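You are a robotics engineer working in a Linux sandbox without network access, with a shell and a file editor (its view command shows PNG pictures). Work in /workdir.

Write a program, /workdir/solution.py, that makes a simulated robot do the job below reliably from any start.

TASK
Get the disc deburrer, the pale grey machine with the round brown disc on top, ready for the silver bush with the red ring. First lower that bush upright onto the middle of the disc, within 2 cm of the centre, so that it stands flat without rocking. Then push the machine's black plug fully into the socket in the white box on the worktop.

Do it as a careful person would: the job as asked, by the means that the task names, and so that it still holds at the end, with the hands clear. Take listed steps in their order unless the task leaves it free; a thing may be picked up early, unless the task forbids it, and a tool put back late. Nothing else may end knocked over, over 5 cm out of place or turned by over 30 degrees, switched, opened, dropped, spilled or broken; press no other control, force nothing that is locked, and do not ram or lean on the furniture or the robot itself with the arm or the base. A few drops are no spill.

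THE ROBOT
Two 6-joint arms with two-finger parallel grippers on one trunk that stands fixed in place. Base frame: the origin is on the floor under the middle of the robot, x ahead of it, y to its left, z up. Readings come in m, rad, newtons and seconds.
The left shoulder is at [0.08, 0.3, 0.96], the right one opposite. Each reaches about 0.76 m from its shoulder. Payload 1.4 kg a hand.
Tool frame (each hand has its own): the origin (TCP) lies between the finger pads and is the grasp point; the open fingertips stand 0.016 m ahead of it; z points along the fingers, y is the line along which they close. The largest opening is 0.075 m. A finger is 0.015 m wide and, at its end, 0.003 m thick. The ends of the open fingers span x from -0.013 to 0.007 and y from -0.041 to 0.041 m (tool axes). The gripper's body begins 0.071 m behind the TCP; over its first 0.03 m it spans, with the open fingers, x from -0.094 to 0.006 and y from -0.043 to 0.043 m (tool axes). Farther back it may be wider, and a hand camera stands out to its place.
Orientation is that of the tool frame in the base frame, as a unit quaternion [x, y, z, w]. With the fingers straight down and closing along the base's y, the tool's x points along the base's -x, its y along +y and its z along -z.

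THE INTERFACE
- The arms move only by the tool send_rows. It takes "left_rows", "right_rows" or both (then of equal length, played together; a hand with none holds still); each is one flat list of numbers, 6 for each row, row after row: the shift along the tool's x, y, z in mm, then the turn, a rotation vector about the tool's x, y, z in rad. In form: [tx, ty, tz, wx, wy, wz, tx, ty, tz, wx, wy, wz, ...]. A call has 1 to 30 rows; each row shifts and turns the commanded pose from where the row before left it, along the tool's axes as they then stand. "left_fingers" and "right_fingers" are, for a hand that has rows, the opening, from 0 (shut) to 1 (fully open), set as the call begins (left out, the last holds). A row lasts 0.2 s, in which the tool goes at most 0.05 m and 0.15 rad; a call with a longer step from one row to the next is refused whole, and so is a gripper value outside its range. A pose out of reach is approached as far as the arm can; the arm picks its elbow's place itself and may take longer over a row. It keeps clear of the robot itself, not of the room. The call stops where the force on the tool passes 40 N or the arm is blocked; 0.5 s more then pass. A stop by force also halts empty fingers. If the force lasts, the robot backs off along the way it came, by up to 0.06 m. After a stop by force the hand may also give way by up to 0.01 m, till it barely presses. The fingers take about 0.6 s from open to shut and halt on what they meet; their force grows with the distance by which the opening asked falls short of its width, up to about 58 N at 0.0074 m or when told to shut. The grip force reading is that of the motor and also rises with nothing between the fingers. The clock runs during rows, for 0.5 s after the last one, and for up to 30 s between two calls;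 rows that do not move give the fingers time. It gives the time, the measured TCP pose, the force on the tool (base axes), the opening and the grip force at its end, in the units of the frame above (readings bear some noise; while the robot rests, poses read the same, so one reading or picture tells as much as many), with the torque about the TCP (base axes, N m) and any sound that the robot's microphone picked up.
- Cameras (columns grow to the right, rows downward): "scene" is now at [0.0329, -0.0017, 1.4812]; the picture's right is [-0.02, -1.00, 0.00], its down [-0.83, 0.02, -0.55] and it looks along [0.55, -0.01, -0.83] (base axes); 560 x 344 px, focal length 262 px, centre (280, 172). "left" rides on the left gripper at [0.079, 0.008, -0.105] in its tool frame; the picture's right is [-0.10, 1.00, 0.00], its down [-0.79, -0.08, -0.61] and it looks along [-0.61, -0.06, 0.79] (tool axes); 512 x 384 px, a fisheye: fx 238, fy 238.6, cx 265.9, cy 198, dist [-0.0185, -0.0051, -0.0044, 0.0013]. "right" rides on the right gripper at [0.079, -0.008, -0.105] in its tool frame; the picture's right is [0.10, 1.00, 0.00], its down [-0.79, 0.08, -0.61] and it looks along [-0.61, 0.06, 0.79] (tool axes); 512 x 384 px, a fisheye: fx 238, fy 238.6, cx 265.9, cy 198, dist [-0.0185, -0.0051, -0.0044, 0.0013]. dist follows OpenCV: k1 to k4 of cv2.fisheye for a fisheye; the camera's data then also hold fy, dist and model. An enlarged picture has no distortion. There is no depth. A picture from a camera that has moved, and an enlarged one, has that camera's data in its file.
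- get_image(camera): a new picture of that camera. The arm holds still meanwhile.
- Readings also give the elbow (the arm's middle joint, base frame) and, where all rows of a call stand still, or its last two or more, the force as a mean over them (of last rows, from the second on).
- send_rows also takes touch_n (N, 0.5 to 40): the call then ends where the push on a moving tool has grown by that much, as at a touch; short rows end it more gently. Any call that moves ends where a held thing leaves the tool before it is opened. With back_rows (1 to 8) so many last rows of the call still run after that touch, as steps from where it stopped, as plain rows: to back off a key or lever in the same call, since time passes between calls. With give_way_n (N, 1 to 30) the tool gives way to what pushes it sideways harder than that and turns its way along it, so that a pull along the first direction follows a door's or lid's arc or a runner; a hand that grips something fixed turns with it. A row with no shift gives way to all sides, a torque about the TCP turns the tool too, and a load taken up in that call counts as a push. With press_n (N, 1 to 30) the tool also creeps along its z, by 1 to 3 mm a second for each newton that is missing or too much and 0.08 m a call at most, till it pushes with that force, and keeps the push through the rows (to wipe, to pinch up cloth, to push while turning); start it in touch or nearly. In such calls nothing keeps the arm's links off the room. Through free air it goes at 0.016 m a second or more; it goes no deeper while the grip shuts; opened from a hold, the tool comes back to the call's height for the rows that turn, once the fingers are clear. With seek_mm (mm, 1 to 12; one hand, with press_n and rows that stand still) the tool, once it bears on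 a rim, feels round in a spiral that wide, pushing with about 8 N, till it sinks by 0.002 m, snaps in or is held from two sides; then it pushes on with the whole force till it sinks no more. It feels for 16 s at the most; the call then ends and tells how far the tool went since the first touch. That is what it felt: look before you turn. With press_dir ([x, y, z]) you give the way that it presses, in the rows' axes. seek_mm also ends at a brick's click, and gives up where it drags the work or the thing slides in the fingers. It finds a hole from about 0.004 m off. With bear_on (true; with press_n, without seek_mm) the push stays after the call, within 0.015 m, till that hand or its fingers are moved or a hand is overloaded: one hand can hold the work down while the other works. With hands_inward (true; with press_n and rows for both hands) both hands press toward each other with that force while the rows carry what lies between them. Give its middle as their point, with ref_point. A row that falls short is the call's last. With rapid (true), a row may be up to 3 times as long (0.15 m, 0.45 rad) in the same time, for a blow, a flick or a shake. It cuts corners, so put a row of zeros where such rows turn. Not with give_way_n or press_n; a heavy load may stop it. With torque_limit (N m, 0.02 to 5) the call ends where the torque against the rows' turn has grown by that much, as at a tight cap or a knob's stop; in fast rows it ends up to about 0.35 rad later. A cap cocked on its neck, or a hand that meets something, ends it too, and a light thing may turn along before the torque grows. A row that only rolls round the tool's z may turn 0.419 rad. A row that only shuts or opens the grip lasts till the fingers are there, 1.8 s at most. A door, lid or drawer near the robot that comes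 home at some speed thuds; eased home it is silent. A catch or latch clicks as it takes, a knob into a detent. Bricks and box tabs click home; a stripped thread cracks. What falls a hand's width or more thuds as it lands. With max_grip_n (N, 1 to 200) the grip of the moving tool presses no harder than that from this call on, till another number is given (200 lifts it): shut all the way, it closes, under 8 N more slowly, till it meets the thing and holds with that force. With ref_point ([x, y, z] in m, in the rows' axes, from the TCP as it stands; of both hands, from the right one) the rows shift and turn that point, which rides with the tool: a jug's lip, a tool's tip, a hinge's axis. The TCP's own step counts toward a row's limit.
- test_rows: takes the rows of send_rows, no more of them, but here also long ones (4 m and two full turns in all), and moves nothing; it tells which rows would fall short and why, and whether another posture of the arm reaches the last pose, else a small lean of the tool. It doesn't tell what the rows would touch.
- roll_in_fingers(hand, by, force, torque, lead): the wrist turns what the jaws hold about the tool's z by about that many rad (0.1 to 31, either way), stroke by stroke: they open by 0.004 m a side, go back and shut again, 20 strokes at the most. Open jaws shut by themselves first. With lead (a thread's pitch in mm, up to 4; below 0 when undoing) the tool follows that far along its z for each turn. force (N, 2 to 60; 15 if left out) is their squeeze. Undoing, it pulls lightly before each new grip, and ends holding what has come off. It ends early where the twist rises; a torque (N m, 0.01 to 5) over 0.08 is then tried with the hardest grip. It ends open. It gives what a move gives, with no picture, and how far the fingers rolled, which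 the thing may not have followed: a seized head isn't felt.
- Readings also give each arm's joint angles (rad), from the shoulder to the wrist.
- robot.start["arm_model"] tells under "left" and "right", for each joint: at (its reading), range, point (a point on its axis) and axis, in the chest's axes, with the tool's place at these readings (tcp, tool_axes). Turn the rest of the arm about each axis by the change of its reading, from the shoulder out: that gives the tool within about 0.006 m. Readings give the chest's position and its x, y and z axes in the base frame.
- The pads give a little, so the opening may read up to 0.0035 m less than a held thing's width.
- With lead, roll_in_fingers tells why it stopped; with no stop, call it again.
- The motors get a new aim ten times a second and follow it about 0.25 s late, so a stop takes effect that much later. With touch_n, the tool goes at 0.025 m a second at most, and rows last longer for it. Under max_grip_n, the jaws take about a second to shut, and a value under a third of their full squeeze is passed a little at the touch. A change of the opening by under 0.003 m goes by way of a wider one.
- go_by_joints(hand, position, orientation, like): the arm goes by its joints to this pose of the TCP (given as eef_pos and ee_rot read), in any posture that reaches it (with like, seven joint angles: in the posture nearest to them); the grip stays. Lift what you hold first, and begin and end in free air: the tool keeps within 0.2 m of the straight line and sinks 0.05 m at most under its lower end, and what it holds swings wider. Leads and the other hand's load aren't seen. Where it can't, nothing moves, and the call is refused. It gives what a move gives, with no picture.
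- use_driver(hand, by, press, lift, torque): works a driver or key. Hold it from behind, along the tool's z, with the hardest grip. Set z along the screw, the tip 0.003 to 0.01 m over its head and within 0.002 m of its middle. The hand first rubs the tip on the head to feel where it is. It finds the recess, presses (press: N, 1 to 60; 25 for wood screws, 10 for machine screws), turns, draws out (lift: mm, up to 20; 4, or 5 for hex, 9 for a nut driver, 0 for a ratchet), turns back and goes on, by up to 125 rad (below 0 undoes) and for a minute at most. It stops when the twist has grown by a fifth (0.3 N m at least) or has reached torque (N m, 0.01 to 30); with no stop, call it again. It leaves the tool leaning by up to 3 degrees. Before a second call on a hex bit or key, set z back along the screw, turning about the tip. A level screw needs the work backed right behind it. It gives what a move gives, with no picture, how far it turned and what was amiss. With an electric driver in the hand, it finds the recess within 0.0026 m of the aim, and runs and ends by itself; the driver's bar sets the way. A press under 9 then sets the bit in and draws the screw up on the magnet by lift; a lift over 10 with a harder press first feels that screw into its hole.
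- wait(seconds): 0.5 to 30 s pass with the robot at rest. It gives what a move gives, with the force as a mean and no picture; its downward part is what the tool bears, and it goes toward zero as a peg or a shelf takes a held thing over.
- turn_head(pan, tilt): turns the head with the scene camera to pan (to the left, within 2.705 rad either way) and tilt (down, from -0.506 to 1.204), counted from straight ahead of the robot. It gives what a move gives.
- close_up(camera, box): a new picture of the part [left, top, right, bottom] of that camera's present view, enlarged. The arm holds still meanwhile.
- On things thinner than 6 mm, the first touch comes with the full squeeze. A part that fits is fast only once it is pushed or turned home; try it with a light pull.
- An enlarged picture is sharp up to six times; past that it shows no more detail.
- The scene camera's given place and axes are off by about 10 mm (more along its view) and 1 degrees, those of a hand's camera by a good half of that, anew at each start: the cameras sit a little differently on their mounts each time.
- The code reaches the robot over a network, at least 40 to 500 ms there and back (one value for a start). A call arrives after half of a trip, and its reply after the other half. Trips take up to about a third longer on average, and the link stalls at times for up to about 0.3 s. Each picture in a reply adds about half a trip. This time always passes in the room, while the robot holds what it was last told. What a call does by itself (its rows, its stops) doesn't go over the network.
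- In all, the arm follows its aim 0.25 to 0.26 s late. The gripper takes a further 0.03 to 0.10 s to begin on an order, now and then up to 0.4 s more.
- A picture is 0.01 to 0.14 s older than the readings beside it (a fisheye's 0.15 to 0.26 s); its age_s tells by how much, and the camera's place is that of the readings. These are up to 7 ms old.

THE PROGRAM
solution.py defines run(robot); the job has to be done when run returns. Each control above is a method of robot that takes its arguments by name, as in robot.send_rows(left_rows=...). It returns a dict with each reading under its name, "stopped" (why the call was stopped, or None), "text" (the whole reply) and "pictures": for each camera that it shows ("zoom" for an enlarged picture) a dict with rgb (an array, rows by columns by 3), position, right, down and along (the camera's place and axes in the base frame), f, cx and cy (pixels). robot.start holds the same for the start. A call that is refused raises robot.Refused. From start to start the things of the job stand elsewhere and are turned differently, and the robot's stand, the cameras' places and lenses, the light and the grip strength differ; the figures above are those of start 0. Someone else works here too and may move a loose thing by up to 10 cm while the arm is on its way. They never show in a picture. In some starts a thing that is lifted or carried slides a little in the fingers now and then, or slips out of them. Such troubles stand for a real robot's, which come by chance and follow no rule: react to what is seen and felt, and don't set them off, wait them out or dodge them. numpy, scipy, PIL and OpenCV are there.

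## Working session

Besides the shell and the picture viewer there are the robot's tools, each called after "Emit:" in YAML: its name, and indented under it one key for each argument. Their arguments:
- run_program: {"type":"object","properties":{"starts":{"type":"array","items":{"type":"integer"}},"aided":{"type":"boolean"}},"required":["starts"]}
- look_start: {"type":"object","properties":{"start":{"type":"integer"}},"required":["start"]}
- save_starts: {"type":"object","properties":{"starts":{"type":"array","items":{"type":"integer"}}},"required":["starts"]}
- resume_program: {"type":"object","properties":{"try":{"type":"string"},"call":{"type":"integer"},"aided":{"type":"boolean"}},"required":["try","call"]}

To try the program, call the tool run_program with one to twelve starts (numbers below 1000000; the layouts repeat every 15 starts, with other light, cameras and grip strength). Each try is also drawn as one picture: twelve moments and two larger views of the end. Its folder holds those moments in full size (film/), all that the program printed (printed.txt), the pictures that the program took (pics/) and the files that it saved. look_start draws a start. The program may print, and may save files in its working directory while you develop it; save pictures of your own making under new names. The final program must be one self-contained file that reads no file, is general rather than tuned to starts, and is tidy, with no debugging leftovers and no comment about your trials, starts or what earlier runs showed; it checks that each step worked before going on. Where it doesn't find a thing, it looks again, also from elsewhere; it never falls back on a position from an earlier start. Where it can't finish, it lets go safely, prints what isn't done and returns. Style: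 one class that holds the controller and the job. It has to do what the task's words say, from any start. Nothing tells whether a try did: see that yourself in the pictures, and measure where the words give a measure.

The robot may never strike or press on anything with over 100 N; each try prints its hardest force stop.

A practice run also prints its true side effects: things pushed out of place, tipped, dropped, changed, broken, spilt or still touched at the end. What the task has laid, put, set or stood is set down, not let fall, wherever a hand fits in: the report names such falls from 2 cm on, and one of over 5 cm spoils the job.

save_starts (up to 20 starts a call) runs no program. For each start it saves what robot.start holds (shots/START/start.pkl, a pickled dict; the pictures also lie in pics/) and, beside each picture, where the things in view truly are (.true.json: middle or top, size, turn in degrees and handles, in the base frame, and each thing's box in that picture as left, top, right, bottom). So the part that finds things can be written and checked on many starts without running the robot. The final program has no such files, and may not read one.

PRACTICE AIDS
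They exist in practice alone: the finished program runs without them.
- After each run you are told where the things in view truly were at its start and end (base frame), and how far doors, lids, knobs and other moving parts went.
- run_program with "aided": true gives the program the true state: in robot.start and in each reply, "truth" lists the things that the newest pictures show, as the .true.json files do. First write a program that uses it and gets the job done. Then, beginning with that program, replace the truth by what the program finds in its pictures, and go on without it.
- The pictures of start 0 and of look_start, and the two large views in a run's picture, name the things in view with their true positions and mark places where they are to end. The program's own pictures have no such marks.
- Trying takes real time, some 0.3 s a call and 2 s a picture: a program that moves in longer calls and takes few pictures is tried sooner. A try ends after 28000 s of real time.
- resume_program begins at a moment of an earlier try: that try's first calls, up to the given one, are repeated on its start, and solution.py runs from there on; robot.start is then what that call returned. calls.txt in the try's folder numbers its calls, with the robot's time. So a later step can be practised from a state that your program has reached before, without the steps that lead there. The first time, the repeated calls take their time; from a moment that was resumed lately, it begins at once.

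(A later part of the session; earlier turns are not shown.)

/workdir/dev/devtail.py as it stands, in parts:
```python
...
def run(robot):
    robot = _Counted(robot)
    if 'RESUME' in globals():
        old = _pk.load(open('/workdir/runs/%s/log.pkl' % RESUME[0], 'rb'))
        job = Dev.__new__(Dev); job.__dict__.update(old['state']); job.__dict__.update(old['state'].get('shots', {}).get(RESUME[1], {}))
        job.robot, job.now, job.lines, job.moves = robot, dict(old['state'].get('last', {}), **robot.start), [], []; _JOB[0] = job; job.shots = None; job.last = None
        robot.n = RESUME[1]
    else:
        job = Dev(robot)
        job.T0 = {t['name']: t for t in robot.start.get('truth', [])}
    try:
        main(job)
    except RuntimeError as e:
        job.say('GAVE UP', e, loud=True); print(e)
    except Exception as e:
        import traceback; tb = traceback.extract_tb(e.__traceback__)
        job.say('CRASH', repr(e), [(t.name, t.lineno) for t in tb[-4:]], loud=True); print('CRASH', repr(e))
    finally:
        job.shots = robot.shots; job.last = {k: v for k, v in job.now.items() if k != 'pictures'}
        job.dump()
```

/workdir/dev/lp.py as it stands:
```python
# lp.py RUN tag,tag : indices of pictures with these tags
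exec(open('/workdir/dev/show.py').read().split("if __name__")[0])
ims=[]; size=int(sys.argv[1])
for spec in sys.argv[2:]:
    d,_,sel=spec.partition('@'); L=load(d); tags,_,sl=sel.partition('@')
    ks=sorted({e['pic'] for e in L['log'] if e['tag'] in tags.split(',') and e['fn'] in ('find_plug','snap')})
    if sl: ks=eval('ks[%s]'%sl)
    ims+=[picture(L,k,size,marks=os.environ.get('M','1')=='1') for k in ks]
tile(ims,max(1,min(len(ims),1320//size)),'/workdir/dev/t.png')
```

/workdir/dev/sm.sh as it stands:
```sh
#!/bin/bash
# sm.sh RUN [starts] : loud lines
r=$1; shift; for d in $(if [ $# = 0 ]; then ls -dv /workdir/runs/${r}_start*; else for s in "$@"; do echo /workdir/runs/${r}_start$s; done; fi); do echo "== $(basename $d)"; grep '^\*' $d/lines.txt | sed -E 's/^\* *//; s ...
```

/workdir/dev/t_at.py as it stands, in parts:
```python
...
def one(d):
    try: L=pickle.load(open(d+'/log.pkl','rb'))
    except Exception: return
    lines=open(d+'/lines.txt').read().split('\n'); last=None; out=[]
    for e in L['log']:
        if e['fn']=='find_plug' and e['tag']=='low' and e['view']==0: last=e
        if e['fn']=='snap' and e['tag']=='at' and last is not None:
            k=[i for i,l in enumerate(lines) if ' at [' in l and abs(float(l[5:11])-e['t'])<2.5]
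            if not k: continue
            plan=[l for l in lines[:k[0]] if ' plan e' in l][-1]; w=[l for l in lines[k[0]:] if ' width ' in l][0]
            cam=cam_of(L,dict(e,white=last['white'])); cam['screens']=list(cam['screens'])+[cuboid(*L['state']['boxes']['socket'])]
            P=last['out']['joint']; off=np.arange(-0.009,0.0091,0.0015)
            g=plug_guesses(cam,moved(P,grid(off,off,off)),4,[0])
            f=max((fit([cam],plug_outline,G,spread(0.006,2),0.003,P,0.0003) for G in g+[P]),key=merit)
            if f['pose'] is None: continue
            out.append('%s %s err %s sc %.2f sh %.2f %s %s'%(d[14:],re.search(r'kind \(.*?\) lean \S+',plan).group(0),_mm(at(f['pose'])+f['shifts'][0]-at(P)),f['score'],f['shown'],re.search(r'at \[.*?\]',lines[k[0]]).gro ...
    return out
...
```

Emit:
run_program:
  starts: [210,211,212,213,214,217,218,219,220,221,222,223]
  aided: true

```text
start 210: the program ran to its end; ended at 402 s after 215 calls; force stops 0; side effects: none; picture: runs/079_start210/film.png
truly, at the start (base frame, m): red-ringed short bush middle [0.512, 0.123, 0.899], turned 118.0 degrees; abrasive disc middle [0.597, 0.0, 0.961], turned to 0.0 degrees (shut 0.0, open 360.0); disc deburrer plug middle [0.632, -0.117, 0.891], turned -1.0 degrees; socket middle [0.557, -0.147, 0.898], turned 90.0 degrees; reject bin middle [0.64, 0.26, 0.915], turned 90.0 degrees; disc deburrer cord middle [0.642, -0.142, 0.889]; suction head middle [0.595, -0.53, 0.89], turned 90.0 degrees; vent button middle [0.595, -0.53, 0.922], slid to -0.0 (shut 0.0, open 0.003); machined bush middle [0.8, -0.142, 0.902], turned 90.0 degrees; finished part carrier middle [0.8, -0.11, 0.876], turned 90.0 degrees
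truly, at the end (base frame, m): red-ringed short bush middle [0.596, 0.0, 0.995], turned 170.0 degrees; abrasive disc middle [0.597, 0.0, 0.961], turned to 1.7 degrees (shut 0.0, open 360.0); disc deburrer plug middle [0.557, -0.147, 0.912], turned 90.0 degrees; socket middle [0.557, -0.147, 0.898], turned 90.0 degrees; reject bin middle [0.64, 0.26, 0.915], turned 90.0 degrees; disc deburrer cord middle [0.629, -0.134, 0.902]; vent button middle [0.595, -0.53, 0.922], slid to -0.0 (shut 0.0, open 0.003); suction head middle [0.595, -0.53, 0.89], turned 90.0 degrees; machined bush middle [0.8, -0.142, 0.902], turned 90.0 degrees
truly, parts that move: abrasive disc turns from 0 (shut) to 360 (open) degrees: 0 at the start, -0.2 to 1.7 on the way, 1.7 at the end; vent button slides from 0 (shut) to 3 (open) mm: -0 at the start, -0 to -0 on the way, -0 at the end; parts scale tare button slides from 0 (shut) to 2 (open) mm: -0 at the start, -0 to -0 on the way, -0 at the end

start 211: the program ran to its end; ended at 362 s after 170 calls; force stops 0; side effects: none; picture: runs/079_start211/film.png
truly, at the start (base frame, m): red-ringed short bush middle [0.561, 0.149, 0.899], turned 23.0 degrees; abrasive disc middle [0.647, 0.0, 0.961], turned to 0.0 degrees (shut 0.0, open 360.0); disc deburrer plug middle [0.68, -0.16, 0.891], turned -9.0 degrees; socket middle [0.607, -0.147, 0.898], turned 90.0 degrees; reject bin middle [0.69, 0.26, 0.915], turned 90.0 degrees; suction head middle [0.645, -0.53, 0.89], turned 90.0 degrees; vent button middle [0.645, -0.53, 0.922], slid to -0.0 (shut 0.0, open 0.003)
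truly, at the end (base frame, m): red-ringed short bush middle [0.647, 0.0, 0.995], turned 9.0 degrees; abrasive disc middle [0.647, 0.0, 0.961], turned to 1.3 degrees (shut 0.0, open 360.0); disc deburrer plug middle [0.607, -0.147, 0.912], turned 90.0 degrees; socket middle [0.607, -0.147, 0.898], turned 90.0 degrees; reject bin middle [0.69, 0.26, 0.915], turned 90.0 degrees; disc deburrer cord middle [0.666, -0.121, 0.905]; suction head middle [0.645, -0.53, 0.89], turned 90.0 degrees
truly, parts that move: abrasive disc turns from 0 (shut) to 360 (open) degrees: 0 at the start, 0 to 1.3 on the way, 1.3 at the end; vent button slides from 0 (shut) to 3 (open) mm: -0 at the start, -0 to -0 on the way, -0 at the end; parts scale tare button slides from 0 (shut) to 2 (open) mm: -0 at the start, -0 to -0 on the way, -0 at the end

start 212: the program ran to its end; ended at 375 s after 164 calls; force stops 0; side effects: none; picture: runs/079_start212/film.png
truly, at the start (base frame, m): red-ringed short bush middle [0.558, 0.12, 0.899], turned -127.0 degrees; abrasive disc middle [0.597, 0.0, 0.961], turned to 0.0 degrees (shut 0.0, open 360.0); disc deburrer plug middle [0.666, -0.14, 0.891], turned 35.0 degrees; socket middle [0.557, -0.147, 0.898], turned 90.0 degrees; reject bin middle [0.64, 0.26, 0.915], turned 90.0 degrees; suction head middle [0.595, -0.53, 0.89], turned 90.0 degrees; vent button middle [0.595, -0.53, 0.922], slid to -0.0 (shut 0.0, open 0.003); disc deburrer cord middle [0.667, -0.144, 0.888]; machined bush middle [0.8, -0.142, 0.902], turned 90.0 degrees; finished part carrier middle [0.8, -0.11, 0.876], turned 90.0 degrees
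truly, at the end (base frame, m): red-ringed short bush middle [0.595, -0.003, 0.995], turned -128.0 degrees; abrasive disc middle [0.597, 0.0, 0.961], turned to -0.2 degrees (shut 0.0, open 360.0); disc deburrer plug middle [0.557, -0.147, 0.912], turned 90.0 degrees; socket middle [0.557, -0.147, 0.898], turned 90.0 degrees; reject bin middle [0.64, 0.26, 0.915], turned 90.0 degrees; disc deburrer cord middle [0.621, -0.131, 0.895]; vent button middle [0.595, -0.53, 0.922], slid to -0.0 (shut 0.0, open 0.003); suction head middle [0.595, -0.53, 0.89], turned 90.0 degrees
truly, parts that move: abrasive disc turns from 0 (shut) to 360 (open) degrees: 0 at the start, -0.2 to 0 on the way, -0.2 at the end; vent button slides from 0 (shut) to 3 (open) mm: -0 at the start, -0 to -0 on the way, -0 at the end; parts scale tare button slides from 0 (shut) to 2 (open) mm: -0 at the start, -0 to -0 on the way, -0 at the end

start 213: the program ran to its end; ended at 323 s after 166 calls; force stops 0; side effects: none; picture: runs/079_start213/film.png
truly, at the start (base frame, m): red-ringed short bush middle [0.515, 0.207, 0.899], turned -164.0 degrees; abrasive disc middle [0.597, 0.05, 0.961], turned to 0.0 degrees (shut 0.0, open 360.0); disc deburrer plug middle [0.651, -0.085, 0.891], turned 25.0 degrees; socket middle [0.557, -0.097, 0.898], turned 90.0 degrees; reject bin middle [0.64, 0.31, 0.915], turned 90.0 degrees; suction head middle [0.595, -0.48, 0.89], turned 90.0 degrees; vent button middle [0.595, -0.48, 0.922], slid to -0.0 (shut 0.0, open 0.003); disc deburrer cord middle [0.653, -0.094, 0.887]; black nest plate middle [0.499, -0.687, 0.8], turned 90.0 degrees
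truly, at the end (base frame, m): red-ringed short bush middle [0.593, 0.05, 0.995], turned -167.0 degrees; abrasive disc middle [0.597, 0.05, 0.961], turned to 1.5 degrees (shut 0.0, open 360.0); disc deburrer plug middle [0.557, -0.097, 0.912], turned 90.0 degrees; socket middle [0.557, -0.097, 0.898], turned 90.0 degrees; reject bin middle [0.64, 0.31, 0.915], turned 90.0 degrees; vent button middle [0.595, -0.48, 0.922], slid to -0.0 (shut 0.0, open 0.003); suction head middle [0.595, -0.48, 0.89], turned 90.0 degrees; disc deburrer cord middle [0.622, -0.081, 0.894]
truly, parts that move: abrasive disc turns from 0 (shut) to 360 (open) degrees: 0 at the start, 0 to 1.6 on the way, 1.5 at the end; vent button slides from 0 (shut) to 3 (open) mm: -0 at the start, -0 to -0 on the way, -0 at the end; parts scale tare button slides from 0 (shut) to 2 (open) mm: -0 at the start, -0 to -0 on the way, -0 at the end

start 214: the program ran to its end; ended at 307 s after 156 calls; force stops 0; side effects: none; picture: runs/079_start214/film.png
truly, at the start (base frame, m): red-ringed short bush middle [0.515, 0.197, 0.899], turned 65.0 degrees; abrasive disc middle [0.597, 0.05, 0.961], turned to 0.0 degrees (shut 0.0, open 360.0); disc deburrer plug middle [0.646, -0.088, 0.891], turned 89.0 degrees; socket middle [0.557, -0.097, 0.898], turned 90.0 degrees; reject bin middle [0.64, 0.31, 0.915], turned 90.0 degrees; suction head middle [0.595, -0.48, 0.89], turned 90.0 degrees; vent button middle [0.595, -0.48, 0.922], slid to -0.0 (shut 0.0, open 0.003); disc deburrer cord middle [0.66, -0.081, 0.886]; black nest plate middle [0.499, -0.687, 0.8], turned 90.0 degrees
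truly, at the end (base frame, m): red-ringed short bush middle [0.589, 0.055, 0.995], turned 65.0 degrees; abrasive disc middle [0.597, 0.05, 0.961], turned to 0.1 degrees (shut 0.0, open 360.0); disc deburrer plug middle [0.557, -0.097, 0.912], turned 90.0 degrees; socket middle [0.557, -0.097, 0.898], turned 90.0 degrees; reject bin middle [0.64, 0.31, 0.915], turned 90.0 degrees; vent button middle [0.595, -0.48, 0.922], slid to -0.0 (shut 0.0, open 0.003); suction head middle [0.595, -0.48, 0.89], turned 90.0 degrees; disc deburrer cord middle [0.618, -0.081, 0.894]
truly, parts that move: abrasive disc turns from 0 (shut) to 360 (open) degrees: 0 at the start, 0 to 0.1 on the way, 0.1 at the end; vent button slides from 0 (shut) to 3 (open) mm: -0 at the start, -0 to -0 on the way, -0 at the end; parts scale tare button slides from 0 (shut) to 2 (open) mm: -0 at the start, -0 to -0 on the way, -0 at the end

start 217: the program ran to its end; ended at 523 s after 237 calls; force stops 0; side effects: none; picture: runs/079_start217/film.png
truly, at the start (base frame, m): red-ringed short bush middle [0.556, 0.136, 0.899], turned 160.0 degrees; abrasive disc middle [0.597, 0.0, 0.961], turned to 0.0 degrees (shut 0.0, open 360.0); disc deburrer plug middle [0.629, -0.163, 0.891], turned 12.0 degrees; socket middle [0.557, -0.147, 0.898], turned 90.0 degrees; reject bin middle [0.64, 0.26, 0.915], turned 90.0 degrees; disc deburrer cord middle [0.645, -0.154, 0.886]; suction head middle [0.595, -0.53, 0.89], turned 90.0 degrees; vent button middle [0.595, -0.53, 0.922], slid to -0.0 (shut 0.0, open 0.003); machined bush middle [0.8, -0.142, 0.902], turned 90.0 degrees; finished part carrier middle [0.8, -0.11, 0.876], turned 90.0 degrees
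truly, at the end (base frame, m): red-ringed short bush middle [0.598, -0.002, 0.995], turned 160.0 degrees; abrasive disc middle [0.597, 0.0, 0.961], turned to 0.0 degrees (shut 0.0, open 360.0); disc deburrer plug middle [0.557, -0.147, 0.912], turned 90.0 degrees; socket middle [0.557, -0.147, 0.898], turned 90.0 degrees; reject bin middle [0.64, 0.26, 0.915], turned 90.0 degrees; disc deburrer cord middle [0.621, -0.13, 0.893]; vent button middle [0.595, -0.53, 0.922], slid to -0.0 (shut 0.0, open 0.003); suction head middle [0.595, -0.53, 0.89], turned 90.0 degrees; machined bush middle [0.8, -0.142, 0.902], turned 90.0 degrees
truly, parts that move: abrasive disc turns from 0 (shut) to 360 (open) degrees: 0 at the start, 0 to 0 on the way, 0 at the end; vent button slides from 0 (shut) to 3 (open) mm: -0 at the start, -0 to -0 on the way, -0 at the end; parts scale tare button slides from 0 (shut) to 2 (open) mm: -0 at the start, -0 to -0 on the way, -0 at the end

start 218: the program ran to its end; ended at 384 s after 190 calls; force stops 0; side effects: none; picture: runs/079_start218/film.png
truly, at the start (base frame, m): red-ringed short bush middle [0.485, 0.13, 0.899], turned 33.0 degrees; abrasive disc middle [0.547, 0.0, 0.961], turned to 0.0 degrees (shut 0.0, open 360.0); disc deburrer plug middle [0.592, -0.152, 0.892], turned -133.0 degrees; socket middle [0.507, -0.147, 0.898], turned 90.0 degrees; disc deburrer cord middle [0.59, -0.129, 0.891]; suction head middle [0.545, -0.53, 0.89], turned 90.0 degrees; vent button middle [0.545, -0.53, 0.922], slid to -0.0 (shut 0.0, open 0.003); reject bin middle [0.59, 0.26, 0.915], turned 90.0 degrees; machined bush middle [0.75, -0.142, 0.902], turned 90.0 degrees; finished part carrier middle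 [0.75, -0.11, 0.876], turned 90.0 degrees; square cover plate middle [0.826, -0.31, 0.871], turned 86.0 degrees; square cover plate middle [0.828, -0.415, 0.871], turned 91.0 degrees; black nest plate middle [0.449, -0.737, 0.8], turned 90.0 degrees; machined bush middle [0.818, -0.142, 0.902], turned 90.0 degrees
truly, at the end (base frame, m): red-ringed short bush middle [0.543, 0.001, 0.995], turned 34.0 degrees; abrasive disc middle [0.547, 0.0, 0.961], turned to 0.0 degrees (shut 0.0, open 360.0); disc deburrer plug middle [0.507, -0.147, 0.912], turned 90.0 degrees; socket middle [0.507, -0.147, 0.898], turned 90.0 degrees; reject bin middle [0.59, 0.26, 0.915], turned 90.0 degrees; disc deburrer cord middle [0.578, -0.134, 0.9]; vent button middle [0.545, -0.53, 0.922], slid to -0.0 (shut 0.0, open 0.003); suction head middle [0.545, -0.53, 0.89], turned 90.0 degrees; machined bush middle [0.75, -0.142, 0.902], turned 90.0 degrees; finished part carrier middle [0.75, -0.11, 0.876], turned 90.0 degrees; lid middle [0.83, 0.27, 0.933], turned 90.0 degrees; square cover plate middle [0.826, -0.31, 0.871], turned 86.0 degrees
truly, parts that move: abrasive disc turns from 0 (shut) to 360 (open) degrees: 0 at the start, 0 to 0 on the way, 0 at the end; vent button slides from 0 (shut) to 3 (open) mm: -0 at the start, -0 to -0 on the way, -0 at the end; parts scale tare button slides from 0 (shut) to 2 (open) mm: -0 at the start, -0 to -0 on the way, -0 at the end

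start 219: the program ran to its end; ended at 351 s after 153 calls; force stops 0; side effects: none; picture: runs/079_start219/film.png
truly, at the start (base frame, m): red-ringed short bush middle [0.541, 0.029, 0.899], turned 176.0 degrees; abrasive disc middle [0.597, -0.1, 0.961], turned to 0.0 degrees (shut 0.0, open 360.0); disc deburrer plug middle [0.66, -0.245, 0.891], turned -27.0 degrees; socket middle [0.557, -0.247, 0.898], turned 90.0 degrees; reject bin middle [0.64, 0.16, 0.915], turned 90.0 degrees; suction head middle [0.595, -0.63, 0.89], turned 90.0 degrees; vent button middle [0.595, -0.63, 0.922], slid to -0.0 (shut 0.0, open 0.003); machined bush middle [0.8, -0.242, 0.902], turned 90.0 degrees; finished part carrier middle [0.8, -0.21, 0.876], turned 90.0 degrees
truly, at the end (base frame, m): red-ringed short bush middle [0.596, -0.1, 0.995], turned 176.0 degrees; abrasive disc middle [0.597, -0.1, 0.961], turned to 0.1 degrees (shut 0.0, open 360.0); disc deburrer plug middle [0.557, -0.247, 0.912], turned 90.0 degrees; socket middle [0.557, -0.247, 0.898], turned 90.0 degrees; disc deburrer cord middle [0.617, -0.222, 0.904]; reject bin middle [0.64, 0.16, 0.915], turned 90.0 degrees; vent button middle [0.595, -0.63, 0.922], slid to -0.0 (shut 0.0, open 0.003); suction head middle [0.595, -0.63, 0.89], turned 90.0 degrees
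truly, parts that move: abrasive disc turns from 0 (shut) to 360 (open) degrees: 0 at the start, 0 to 0.1 on the way, 0.1 at the end; vent button slides from 0 (shut) to 3 (open) mm: -0 at the start, -0 to -0 on the way, -0 at the end; parts scale tare button slides from 0 (shut) to 2 (open) mm: -0 at the start, -0 to -0 on the way, -0 at the end

start 220: the program ran to its end; ended at 295 s after 156 calls; force stops 0; side effects: none; picture: runs/079_start220/film.png
truly, at the start (base frame, m): red-ringed short bush middle [0.524, 0.077, 0.899], turned 143.0 degrees; abrasive disc middle [0.547, -0.05, 0.961], turned to 0.0 degrees (shut 0.0, open 360.0); disc deburrer plug middle [0.599, -0.232, 0.891], turned 114.0 degrees; socket middle [0.507, -0.197, 0.898], turned 90.0 degrees; disc deburrer cord middle [0.617, -0.189, 0.887]; reject bin middle [0.59, 0.21, 0.915], turned 90.0 degrees; suction head middle [0.545, -0.58, 0.89], turned 90.0 degrees; vent button middle [0.545, -0.58, 0.922], slid to -0.0 (shut 0.0, open 0.003); machined bush middle [0.75, -0.192, 0.902], turned 90.0 degrees; finished part carrier middle [0.75, -0.16, 0.876], turned 90.0 degrees; square cover plate middle [0.826, -0.36, 0.871], turned 86.0 degrees; machined bush middle [0.818, -0.192, 0.902], turned 90.0 degrees
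truly, at the end (base frame, m): red-ringed short bush middle [0.539, -0.046, 0.995], turned 136.0 degrees; abrasive disc middle [0.547, -0.05, 0.961], turned to 0.0 degrees (shut 0.0, open 360.0); disc deburrer plug middle [0.507, -0.197, 0.912], turned 90.0 degrees; socket middle [0.507, -0.197, 0.898], turned 90.0 degrees; reject bin middle [0.59, 0.21, 0.915], turned 90.0 degrees; disc deburrer cord middle [0.572, -0.181, 0.896]; vent button middle [0.545, -0.58, 0.922], slid to -0.0 (shut 0.0, open 0.003); suction head middle [0.545, -0.58, 0.89], turned 90.0 degrees; machined bush middle [0.75, -0.192, 0.902], turned 90.0 degrees; finished part carrier middle [0.75, -0.16, 0.876], turned 90.0 degrees
truly, parts that move: abrasive disc turns from 0 (shut) to 360 (open) degrees: 0 at the start, 0 to 0 on the way, 0 at the end; vent button slides from 0 (shut) to 3 (open) mm: -0 at the start, -0 to -0 on the way, -0 at the end; parts scale tare button slides from 0 (shut) to 2 (open) mm: -0 at the start, -0 to -0 on the way, -0 at the end

start 221: the program ran to its end; ended at 1398 s after 507 calls; force stops 0; side effects: none; picture: runs/079_start221/film.png
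truly, at the start (base frame, m): red-ringed short bush middle [0.511, 0.219, 0.899], turned 3.0 degrees; abrasive disc middle [0.597, 0.0, 0.961], turned to 0.0 degrees (shut 0.0, open 360.0); disc deburrer plug middle [0.666, -0.121, 0.891], turned -148.0 degrees; socket middle [0.557, -0.147, 0.898], turned 90.0 degrees; reject bin middle [0.64, 0.26, 0.915], turned 90.0 degrees; disc deburrer cord middle [0.642, -0.119, 0.892]; suction head middle [0.595, -0.53, 0.89], turned 90.0 degrees; vent button middle [0.595, -0.53, 0.922], slid to -0.0 (shut 0.0, open 0.003); machined bush middle [0.8, -0.142, 0.902], turned 90.0 degrees; finished part carrier middle [0.8, -0.11, 0.876], turned 90.0 degrees
truly, at the end (base frame, m): red-ringed short bush middle [0.595, -0.001, 0.995], turned -17.0 degrees; abrasive disc middle [0.597, 0.0, 0.961], turned to 0.3 degrees (shut 0.0, open 360.0); disc deburrer plug middle [0.641, -0.181, 0.902], turned 116.0 degrees; socket middle [0.557, -0.147, 0.898], turned 90.0 degrees; disc deburrer cord middle [0.623, -0.149, 0.882]; suction head middle [0.595, -0.53, 0.89], turned 90.0 degrees; reject bin middle [0.641, 0.26, 0.915], turned 90.0 degrees; machined bush middle [0.8, -0.142, 0.902], turned 90.0 degrees; finished part carrier middle [0.8, -0.11, 0.876], turned 90.0 degrees; square cover plate middle [0.876, -0.31, 0.871], turned 86.0 degrees; machined bush middle [0.868, -0.142, 0.902], turned 90.0 degrees; square cover plate middle [0.878, -0.415, 0.871], turned 91.0 degrees; machined bush middle [0.868, -0.077, 0.902], turned 90.0 degrees
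truly, parts that move: abrasive disc turns from 0 (shut) to 360 (open) degrees: 0 at the start, 0 to 0.3 on the way, 0.3 at the end; vent button slides from 0 (shut) to 3 (open) mm: -0 at the start, -0 to -0 on the way, -0 at the end; parts scale tare button slides from 0 (shut) to 2 (open) mm: -0 at the start, -0 to -0 on the way, -0 at the end
the plug is not in its socket

start 222: the program ran to its end; ended at 83 s after 53 calls; force stops 0; side effects: bush tipped; bush on the floor; bush was dropped, not set down; picture: runs/079_start222/film.png
truly, at the start (base frame, m): red-ringed short bush middle [0.524, 0.12, 0.899], turned -163.0 degrees; abrasive disc middle [0.597, 0.0, 0.961], turned to 0.0 degrees (shut 0.0, open 360.0); disc deburrer plug middle [0.671, -0.136, 0.891], turned 96.0 degrees; socket middle [0.557, -0.147, 0.898], turned 90.0 degrees; reject bin middle [0.64, 0.26, 0.915], turned 90.0 degrees; suction head middle [0.595, -0.53, 0.89], turned 90.0 degrees; vent button middle [0.595, -0.53, 0.922], slid to -0.0 (shut 0.0, open 0.003); machined bush middle [0.8, -0.142, 0.902], turned 90.0 degrees; finished part carrier middle [0.8, -0.11, 0.876], turned 90.0 degrees
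truly, at the end (base frame, m): red-ringed short bush middle [0.446, -0.62, 0.018], turned -56.0 degrees; abrasive disc middle [0.597, 0.0, 0.961], turned to 0.0 degrees (shut 0.0, open 360.0); disc deburrer plug middle [0.671, -0.136, 0.891], turned 96.0 degrees; socket middle [0.557, -0.147, 0.898], turned 90.0 degrees; suction head middle [0.595, -0.53, 0.89], turned 90.0 degrees; vent button middle [0.595, -0.53, 0.922], slid to -0.0 (shut 0.0, open 0.003); disc deburrer cord middle [0.682, -0.124, 0.888]; reject bin middle [0.64, 0.26, 0.915], turned 90.0 degrees; machined bush middle [0.8, -0.142, 0.902], turned 90.0 degrees; finished part carrier middle [0.8, -0.11, 0.876], turned 90.0 degrees
truly, parts that move: abrasive disc turns from 0 (shut) to 360 (open) degrees: 0 at the start, 0 to 0 on the way, 0 at the end; vent button slides from 0 (shut) to 3 (open) mm: -0 at the start, -0 to -0 on the way, -0 at the end
the bush is not to be seen

start 223: the program ran to its end; ended at 699 s after 302 calls; force stops 4, the hardest at 40 N; side effects: none; picture: runs/079_start223/film.png
truly, at the start (base frame, m): red-ringed short bush middle [0.568, 0.098, 0.899], turned 152.0 degrees; abrasive disc middle [0.647, -0.05, 0.961], turned to 0.0 degrees (shut 0.0, open 360.0); disc deburrer plug middle [0.713, -0.201, 0.891], turned 3.0 degrees; socket middle [0.607, -0.197, 0.898], turned 90.0 degrees; reject bin middle [0.69, 0.21, 0.915], turned 90.0 degrees; disc deburrer cord middle [0.709, -0.199, 0.887]; suction head middle [0.645, -0.58, 0.89], turned 90.0 degrees; vent button middle [0.645, -0.58, 0.922], slid to -0.0 (shut 0.0, open 0.003)
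truly, at the end (base frame, m): red-ringed short bush middle [0.644, -0.05, 0.995], turned 128.0 degrees; abrasive disc middle [0.647, -0.05, 0.961], turned to 0.0 degrees (shut 0.0, open 360.0); disc deburrer plug middle [0.607, -0.197, 0.912], turned 90.0 degrees; socket middle [0.607, -0.197, 0.898], turned 90.0 degrees; reject bin middle [0.69, 0.21, 0.915], turned 90.0 degrees; disc deburrer cord middle [0.672, -0.177, 0.893]; vent button middle [0.645, -0.58, 0.922], slid to -0.0 (shut 0.0, open 0.003); suction head middle [0.645, -0.58, 0.89], turned 90.0 degrees
truly, parts that move: abrasive disc turns from 0 (shut) to 360 (open) degrees: 0 at the start, 0 to 0 on the way, 0 at the end; vent button slides from 0 (shut) to 3 (open) mm: -0 at the start, -0 to -0 on the way, -0 at the end; parts scale tare button slides from 0 (shut) to 2 (open) mm: -0 at the start, -0 to -0 on the way, -0 at the end
```

```bash
cd /workdir/dev; W=115 bash sm.sh 079 222 221 | grep -v "^[0-9]* \(tip\|pressed\|aimed\|slid\|sunk\|in hand\|plan bush\)" | sed -E 's/ open [0-9]+ slant [0-9.]+//; s/\] \[.*$/]/' | head -90
```

```text
== 079_start222
13 bush from head [-72.5 120.4 -97.2] T [-73 120 29] yaw -163 tilt 0
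32 bush width 34.1 T [-71 121 29] yaw -162 tilt 0
33 left False the held thing left the tool; the commanded pose is no ['heard: thud']
33 failed 0 T [-392 -182 -839] yaw 135 tilt 123
53 GAVE UP the bush is not to be seen
== 079_start221
13 bush from head [-77.6 224.7 -97 ] T [-86 219 29] yaw 3 tilt 0
28 bush width 34 T [-86 219 29] yaw 3 tilt 0
29 left False the held thing left the tool; the commanded pose is no []
29 failed 0 T [-81 258 18] yaw -16 tilt 90
35 bush from head [-80 236 -79.6] T [-81 258 18] yaw -16 tilt 90
35 plan righting 1.05 [np.float64(73.3437491695142), np.int64(0), np.int64(25), np.int64(-15)]
35 plan turning 0.96 [np.float64(61.3437491695142), np.int64(-12), np.int64(50), np.int64(0)]
54 arc 25 0.0256 T [-85 247 29] yaw -5 tilt 66
57 arc 45 0.0256 T [-88 233 36] yaw -2 tilt 58
58 arc 62 0.0256 T [-92 220 37] yaw 1 tilt 51
60 arc 76 0.0256 T [-93 206 36] yaw 1 tilt 51
61 arc 88 0.0256 T [-97 199 33] yaw 3 tilt 44
61 failed 0.0256 T [-97 199 33] yaw 3 tilt 44
67 bush from head [-96.2 190.8 -78.4] T [-99 215 18] yaw -7 tilt 90
67 plan righting 0.48 [np.float64(82.50938785483358), np.int64(0), np.int64(10), np.int64(-5)]
67 plan turning 0.56 [np.float64(274.50938785483356), np.int64(12), np.int64(30), np.int64(0)]
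83 left False the held thing left the tool; the commanded pose is now []
84 arc 25 0.0256 T [-101 205 28] yaw -1 tilt 64
88 arc 45 0.0256 T [-101 189 31] yaw 1 tilt 54
89 arc 62 0.0256 T [-104 181 33] yaw 2 tilt 41
90 arc 76 0.0256 T [-104 170 34] yaw 3 tilt 31
94 arc 88 0.0257 T [-104 162 33] yaw 4 tilt 17
94 failed 0.0257 T [-104 162 33] yaw 4 tilt 17
100 bush from head [-94.3 155.4 -97.2] T [-100 150 29] yaw 3 tilt 0
114 bush width 34.1 T [-100 151 29] yaw 4 tilt 0
129 low T [-1 -2 132] yaw -17 tilt 0
133 down [-1.9 1.1 -0.3 0.5 1.1 -0.2] T [-2 -2 125] yaw -17 tilt 1
139 bush from head [-0.3 -1.3 -0.2] T [-2 -1 125] yaw -17 tilt 0
152 plan e 123 kind (-53, 0) lean 50 yaw -0 roll 5 az 68 cost 6.33 [5 3.7 12.4]
159 plan e 122 kind (-53, 0) lean 50 yaw -0 roll 10 az 68 cost 7.22 [5 3.7 12.4]
177 at [-0.5 -0.2 5.5] T [109 26 -18] yaw -148 tilt 0
179 shift [-1.3 -3.2 0.3]
183 at [-0.1 0.4 -0.7] T [109 26 -18] yaw -148 tilt 0
184 width 52.6 for 52.8 T [109 26 -17] yaw -143 tilt 5
189 seating 22.49 resting 0.35
202 stand T [98 -60 -24] yaw 138 tilt 76
203 open T [99 -26 -13] yaw 161 tilt 90
211 plan e -55 kind (0, -32) lean 35 yaw 6 roll 5 az -55 cost 5.56 [2.8 15.4 4.5]
218 plan e -54 kind (0, -32) lean 35 yaw 6 roll 5 az -54 cost 5.07 [2.8 15.4 4.5]
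231 at [-0.7 0.5 -0.6] T [99 -26 -13] yaw 161 tilt 90
234 width 42.1 for 42.7 T [100 -26 -11] yaw 161 tilt 91
239 seating 4.10 resting 1.41
246 right False the held thing left the tool; the commanded pose is no []
252 open T [84 -35 -7] yaw 114 tilt 130
261 plan e 14 kind (0, 32) lean 45 yaw -0 roll 0 az 11 cost 3.32 [-2.6 4.9 4.1]
268 plan e 14 kind (0, 32) lean 45 yaw -0 roll 0 az 11 cost 3.16 [-3.3 6.4 5.3]
280 at [0.1 -0.6 -0.4] T [84 -35 -7] yaw 114 tilt 130
283 width 40.9 for 42.7 T [83 -40 -4] yaw 108 tilt 142
284 right False the held thing left the tool; the commanded pose is no []
290 open T [84 -34 -7] yaw 116 tilt 130
298 plan e 15 kind (0, 0) lean 40 yaw -12 roll -10 az 4 cost 3.65 [0 -3.1 9.7]
308 open T [84 -34 -7] yaw 116 tilt 130
317 plan e 16 kind (0, 0) lean 40 yaw -12 roll -10 az 4 cost 3.73 [0 -3.1 9.7]
327 open T [84 -34 -7] yaw 116 tilt 130
336 plan e 16 kind (0, 0) lean 40 yaw -12 roll -10 az 4 cost 3.69 [0 -3.1 9.7]
346 open T [84 -34 -7] yaw 116 tilt 130
355 plan e 16 kind (0, 0) lean 40 yaw -12 roll -10 az 4 cost 3.71 [0 -3.1 9.7]
365 open T [84 -34 -7] yaw 116 tilt 130
374 plan e 16 kind (0, 0) lean 40 yaw -12 roll -10 az 4 cost 3.63 [0 -3.1 9.7]
384 open T [84 -34 -7] yaw 116 tilt 130
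393 plan e 16 kind (0, 0) lean 40 yaw -12 roll -10 az 4 cost 3.67 [0 -3.1 9.7]
403 open T [84 -34 -7] yaw 116 tilt 130
412 plan e 16 kind (0, 0) lean 40 yaw -12 roll -10 az 4 cost 3.63 [0 -3.1 9.7]
422 open T [84 -34 -7] yaw 116 tilt 130
431 plan e 16 kind (0, 0) lean 40 yaw -12 roll -10 az 4 cost 3.63 [0 -3.1 9.7]
441 open T [84 -34 -7] yaw 116 tilt 130
450 plan e 16 kind (0, 0) lean 40 yaw -12 roll -10 az 4 cost 3.72 [0 -3.1 9.7]
460 open T [84 -34 -7] yaw 116 tilt 130
469 plan e 16 kind (0, 0) lean 40 yaw -12 roll -10 az 4 cost 3.75 [0 -3.1 9.7]
479 open T [84 -34 -7] yaw 116 tilt 130
488 plan e 16 kind (0, 0) lean 40 yaw -12 roll -10 az 4 cost 3.66 [0 -3.1 9.7]
498 open T [84 -34 -7] yaw 116 tilt 130
507 GAVE UP the plug is not in its socket
```

```bash
cd /workdir/dev; for f in /workdir/runs/07[4679]_start*/lines.txt; do grep -H -A2 "left False" $f | grep "left False\|failed" | sed -E 's#/workdir/runs/##; s#/lines.txt##; s/ +/ /g; s/stopped in row/row/; s/\(left hand\): the held thing left the tool.*\[/[/; s/SEND left False//' | cut -c1-110; done
```

```text
074_start31:* 27 41.3  row 11 []
074_start31-* 27 41.3 failed 0.0 TRUE [-90. 154. 29.] yaw 28.0 tilt 0
074_start31: 60 96.9 settle left False 3 [-0.6 0.5 -3.6 0.2 0.4 0. ] lead [ 4.4 -0.2 31.5 -1.9 -3.7 0.3]
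074_start32: 23 47.5 settle left False 4 [ 2.8 -3.3 15.2 -0.6 -1. -0.2] lead [-14.3 17.9 -66.1 7.5 6.9 3.5]
074_start32: 25 49.2 settle left False 0 [ 3.1 -5.7 32.3 -0.6 -1. -0.2] lead [-14.3 18. -66.1 7.5 6.9 3.5]
074_start32: 26 53.2 settle left False 1 [ 4.1 -6. 40.8 -2.9 -2.3 -1.7] lead [-18.2 23.9 -95.9 10.4 9.2 5.1]
074_start32-* 27 55.5 failed 0.0 TRUE [-50. 119. 29.] yaw -132.0 tilt 0
074_start32:* 28 57.4  row 2 (left hand): the force on the tool passed its limit at 40 N (the rea []
074_start36:* 29 45.4  row 11 []
074_start36-* 29 45.4 failed 0.0 TRUE [-14. 145. 29.] yaw 84.0 tilt 0
074_start37: 36 55.0 settle left False 2 [-0.4 -0.2 5.8 0. -0.2 0.1] lead [ 3.3 -3.9 1.6 -0.9 -1. 0.1]
074_start37: 43 65.7 settle left False 3 [ 0.3 0.4 8.1 -0.3 -0.5 -0.1] lead [ 4.6 -2.9 10.6 -1. -1.8 0.1]
074_start39: 40 76.0 settle left False 3 [-0.8 1.4 5.7 0.1 0.1 -0.2] lead [ 4.9 -1.6 10.3 -1.5 -2.1 0.5]
074_start40:* 28 41.0  row 13 []
074_start40-* 28 41.0 failed 0.0 TRUE [ -9. 113. 31.] yaw 157.0 tilt 9
074_start40: 44 68.0 settle left False 4 [ 1.9 7.6 -28.1 4. 1.3 2.3] lead [-1.5 0.8 -7. 0.9 0.3 -0.3]
074_start40: 49 73.6 settle left False 3 [-2.2 2.9 -9.5 1. 1. 0.1] lead [ 3.1 -9.3 24. -2.6 -2.3 -0.6]
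074_start40:* 56 83.0  row 11 []
074_start40-* 56 83.0 failed 0.0 TRUE [ 41. 153. 17.] yaw 141.0 tilt 91
074_start40: 69 118.4 settle left False 4 [-1.1 4. -6.5 1.1 1. 0.4] lead [ 5.2 -20.6 14.6 -4.5 -4.4 -0.7]
074_start40-* 71 119.8 failed 0.0405 TRUE [ 41. 153. 17.] yaw 141.0 tilt 91
074_start40: 85 158.4 settle left False 4 [-0.7 4.2 -1.4 0.6 0.4 0.1] lead [ 3.5 -22.9 0.5 -4.1 -2.9 -0.7]
074_start40-* 87 159.6 failed 0.0405 TRUE [ 41. 153. 17.] yaw 141.0 tilt 91
074_start40: 101 201.6 settle left False 4 [-0.4 3.4 -0.1 0.7 0.5 0. ] lead [ 1.6 -21.4 -9.5 -3.7 -1.8 -1. ]
074_start40-*103 202.7 failed 0.0405 TRUE [ 41. 153. 17.] yaw 141.0 tilt 91
074_start40: 117 262.3 settle left False 4 [-1.6 5.2 -3.6 1. 0.9 0.5] lead [ 5.5 -24.2 11.8 -4.7 -4.1 -1.1]
074_start40-*119 263.5 failed 0.0405 TRUE [ 41. 153. 17.] yaw 141.0 tilt 91
074_start40: 133 303.2 settle left False 4 [ 0.5 4.5 -1.7 0.9 0.9 0.3] lead [ 2.8 -23.9 6.3 -4.9 -3.5 -0.9]
074_start40-*135 305.7 failed 0.0405 TRUE [ 41. 153. 17.] yaw 141.0 tilt 91
074_start40: 149 345.2 settle left False 4 [-1.6 5. -2.9 1.1 1.2 0.1] lead [ 7.3 -26.7 6.5 -6.2 -5.7 -0.4]
074_start40-*151 346.4 failed 0.0405 TRUE [ 41. 153. 17.] yaw 141.0 tilt 91
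074_start40: 165 385.4 settle left False 4 [-1. 5. -4.5 1.1 1.2 0.3] lead [ 3.3 -26.7 6.9 -5.6 -4.5 -1.1]
074_start40-*167 386.6 failed 0.0405 TRUE [ 41. 153. 17.] yaw 141.0 tilt 91
074_start43:* 28 46.6  row 12 []
074_start43-* 28 46.6 failed 0.0 TRUE [-79. 151. 29.] yaw 153.0 tilt 0
074_start43: 54 96.7 settle left False 2 [-1. 0. -6.4 0.6 0.7 -0.1] lead [ 3.5 -2.1 17.1 -1.2 -2. 0.1]
074_start43: 61 112.8 settle left False 3 [-0.8 0.7 6. -0.3 -0.4 -0.1] lead [ 5.5 0.9 20.5 -1.6 -2.2 0.3]
076_start26: 37 56.5 bearings left False 0.62 0.79 [0. 0. 0. 0. 0. 0.]
076_start26:* 82 129.2  row 6 []
076_start55:* 29 39.8  row 12 []
076_start55-* 29 39.8 failed 0.0 TRUE [-24. 138. 29.] yaw 151.0 tilt 0
077_start101:* 32 47.3  row 12 []
077_start101-* 32 47.3 failed 0.0 TRUE [-72. 267. 18.] yaw -14.0 tilt 90
077_start101:*129 216.2  row 10 []
077_start101-*129 216.2 failed 0.0 TRUE [-66. 121. 29.] yaw -13.0 tilt 0
077_start101:*152 256.3  row 13 []
077_start101-*152 256.3 failed 0.0 TRUE [-67. 125. 29.] yaw -28.0 tilt 0
077_start41:* 33 50.1  row 10 []
077_start41-* 33 50.1 failed 0.0 TRUE [-92. 223. 29.] yaw 5.0 tilt 0
077_start41:* 56 86.3  row 12 ['heard: thud, thud, thud']
077_start41-* 56 86.3 failed 0.0 TRUE [-375. 303. -852.] yaw -124.0 tilt 90
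077_start60:* 30 53.3  row 12 []
077_start60-* 30 53.3 failed 0.0 TRUE [-78. 121. 29.] yaw 121.0 tilt 0
077_start61: 37 55.4 bearings left False 0.62 0.73 [0. 0. 0. 0. 0. 0.]
079_start210:* 35 49.7  row 18 []
079_start210-* 35 49.7 failed 0.0 TRUE [ 29. -32. 114.] yaw 73.0 tilt 90
079_start221:* 29 48.0  row 12 []
079_start221-* 29 48.0 failed 0.0 TRUE [-81. 258. 18.] yaw -16.0 tilt 90
079_start221:* 83 152.6  row 4 []
079_start222:* 33 46.4  row 12 ['heard: thud']
079_start222-* 33 46.4 failed 0.0 TRUE [-392. -182. -839.] yaw 135.0 tilt 123
```

```bash
cd /workdir/dev; sed -n '/width 52.6/,/plan e -55/p' /workdir/runs/079_start221/lines.txt | cut -c1-150 | head -24; sed -n '/plan e 15 kind (0, 0)/,/plan e 16/p' /workdir/runs/079_start221/lines.txt | cut -c1-150 | head -14; M=0 python3 lp.py 330 '079_start221@at,lifted,ledge,head2@2:14'
```

```text
*184 379.2 width 52.6 for 52.8 TRUE [109.  26. -17.] yaw -143.0 tilt 5
 187 383.6 bearings right True 0.76 0.99 [-0.7  2.7 -1.4  0.   0.2  0.1]
 189 383.6 plug lifted 0.54 0.67 w14 [96.  18.2  2.3] yaw -139 tilt 31 TRUE [99. 25.  5.] yaw -149.0 tilt 57
 189 383.6 held [ -2.2   0.4   9.6 -15.3 -33.   -0.5] 0.0502
*189 383.6 seating 22.49 resting 0.35
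 197 404.6 settle right 9.0 3 [ 1.9  4.3  6.1  1.5 -0.4  0.2] lead [-13.3 -44.1 -19.8  -6.7   4.3  -3.7]
 199 406.2 bearings right True 0.85 1.00 [-0.8  3.9  1.9  0.6 -0.2  0.6]
 201 406.2 plug ledge 0.82 0.71 w46 [ 96.9 -60.3 -22.2] yaw 145 tilt 55 TRUE [ 97. -58. -21.] yaw 144.0 tilt 57
 201 406.2 held [ -5.7   0.2   5.8  13.5 -38.6   6. ] 0.049
 202 414.5 settle right 27.8 1 [16.   4.7 13.2  1.2 -6.4 -1.4] lead [-30.8 -48.2 -27.6  -8.4   8.5  -2.9]
*202 414.5 stand TRUE [ 98. -60. -24.] yaw 138.0 tilt 76
*203 416.3 open TRUE [ 99. -26. -13.] yaw 161.0 tilt 90
 207 427.1 bearings right True 0.84 1.00 [ 0.5 -3.7  1.1 -0.2  0.  -0.3]
 209 427.1 plug head 0.64 1.00 w18 [100.3 -27.1 -13.6] yaw -27 tilt 93 TRUE [ 99. -26. -13.] yaw 161.0 tilt 90
 211 427.1 plug head2 0.65 1.00 w41 [ 99.5 -27.3 -12.3] yaw -22 tilt 91 TRUE [ 99. -26. -13.] yaw 161.0 tilt 90
*211 427.1 sunk -0.0 TRUE [ 99. -26. -13.] yaw 161.0 tilt 90
*211 427.1 plan e -55 kind (0, -32) lean 35 yaw 6 roll 5 az -55 open 59 slant 0.7 gap 2.3 pads 1.9 seat 1.4 cost 5.56 [ 2.8 15.4  4.5]
*298 668.4 plan e 15 kind (0, 0) lean 40 yaw -12 roll -10 az 4 open 56 slant 0.6 gap -0.2 pads 0.6 seat 0.1 cost 3.65 [ 0.  -3.1  9.7]
 303 715.8 settle right 12.3 2 [ 0.5 -4.9 11.2 -0.8 -0.9 -1. ] lead [  0.3  17.  -27.8   2.    1.6   1.9]
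 305 717.1 bearings right True 0.81 0.90 [ 0.4 -3.7  0.4 -1.1  0.2 -0.2]
 307 717.1 plug hover 0.32 0.80 w2 [ 82.1 -52.1 -20. ] yaw 114 tilt 51 TRUE [ 84. -34.  -7.] yaw 116.0 tilt 130
*308 725.3 open TRUE [ 84. -34.  -7.] yaw 116.0 tilt 130
 313 738.0 bearings right True 0.86 1.00 [-1.4  3.2  2.2  0.9  0.4 -0.2]
 315 738.0 plug head 0.70 0.84 w17 [ 85.6 -52.5 -21.6] yaw -72 tilt 51 TRUE [ 84. -34.  -7.] yaw 116.0 tilt 130
 317 738.0 plug head2 0.60 0.95 w30 [ 83.1 -51.8 -20.1] yaw 113 tilt 50 TRUE [ 84. -34.  -7.] yaw 116.0 tilt 130
*317 738.0 sunk -0.0 TRUE [ 84. -34.  -7.] yaw 116.0 tilt 130
*317 738.0 plan e 16 kind (0, 0) lean 40 yaw -12 roll -10 az 4 open 56 slant 0.7 gap -0.5 pads 0.6 seat 0.1 cost 3.73 [ 0.  -3.1  9.7]
```

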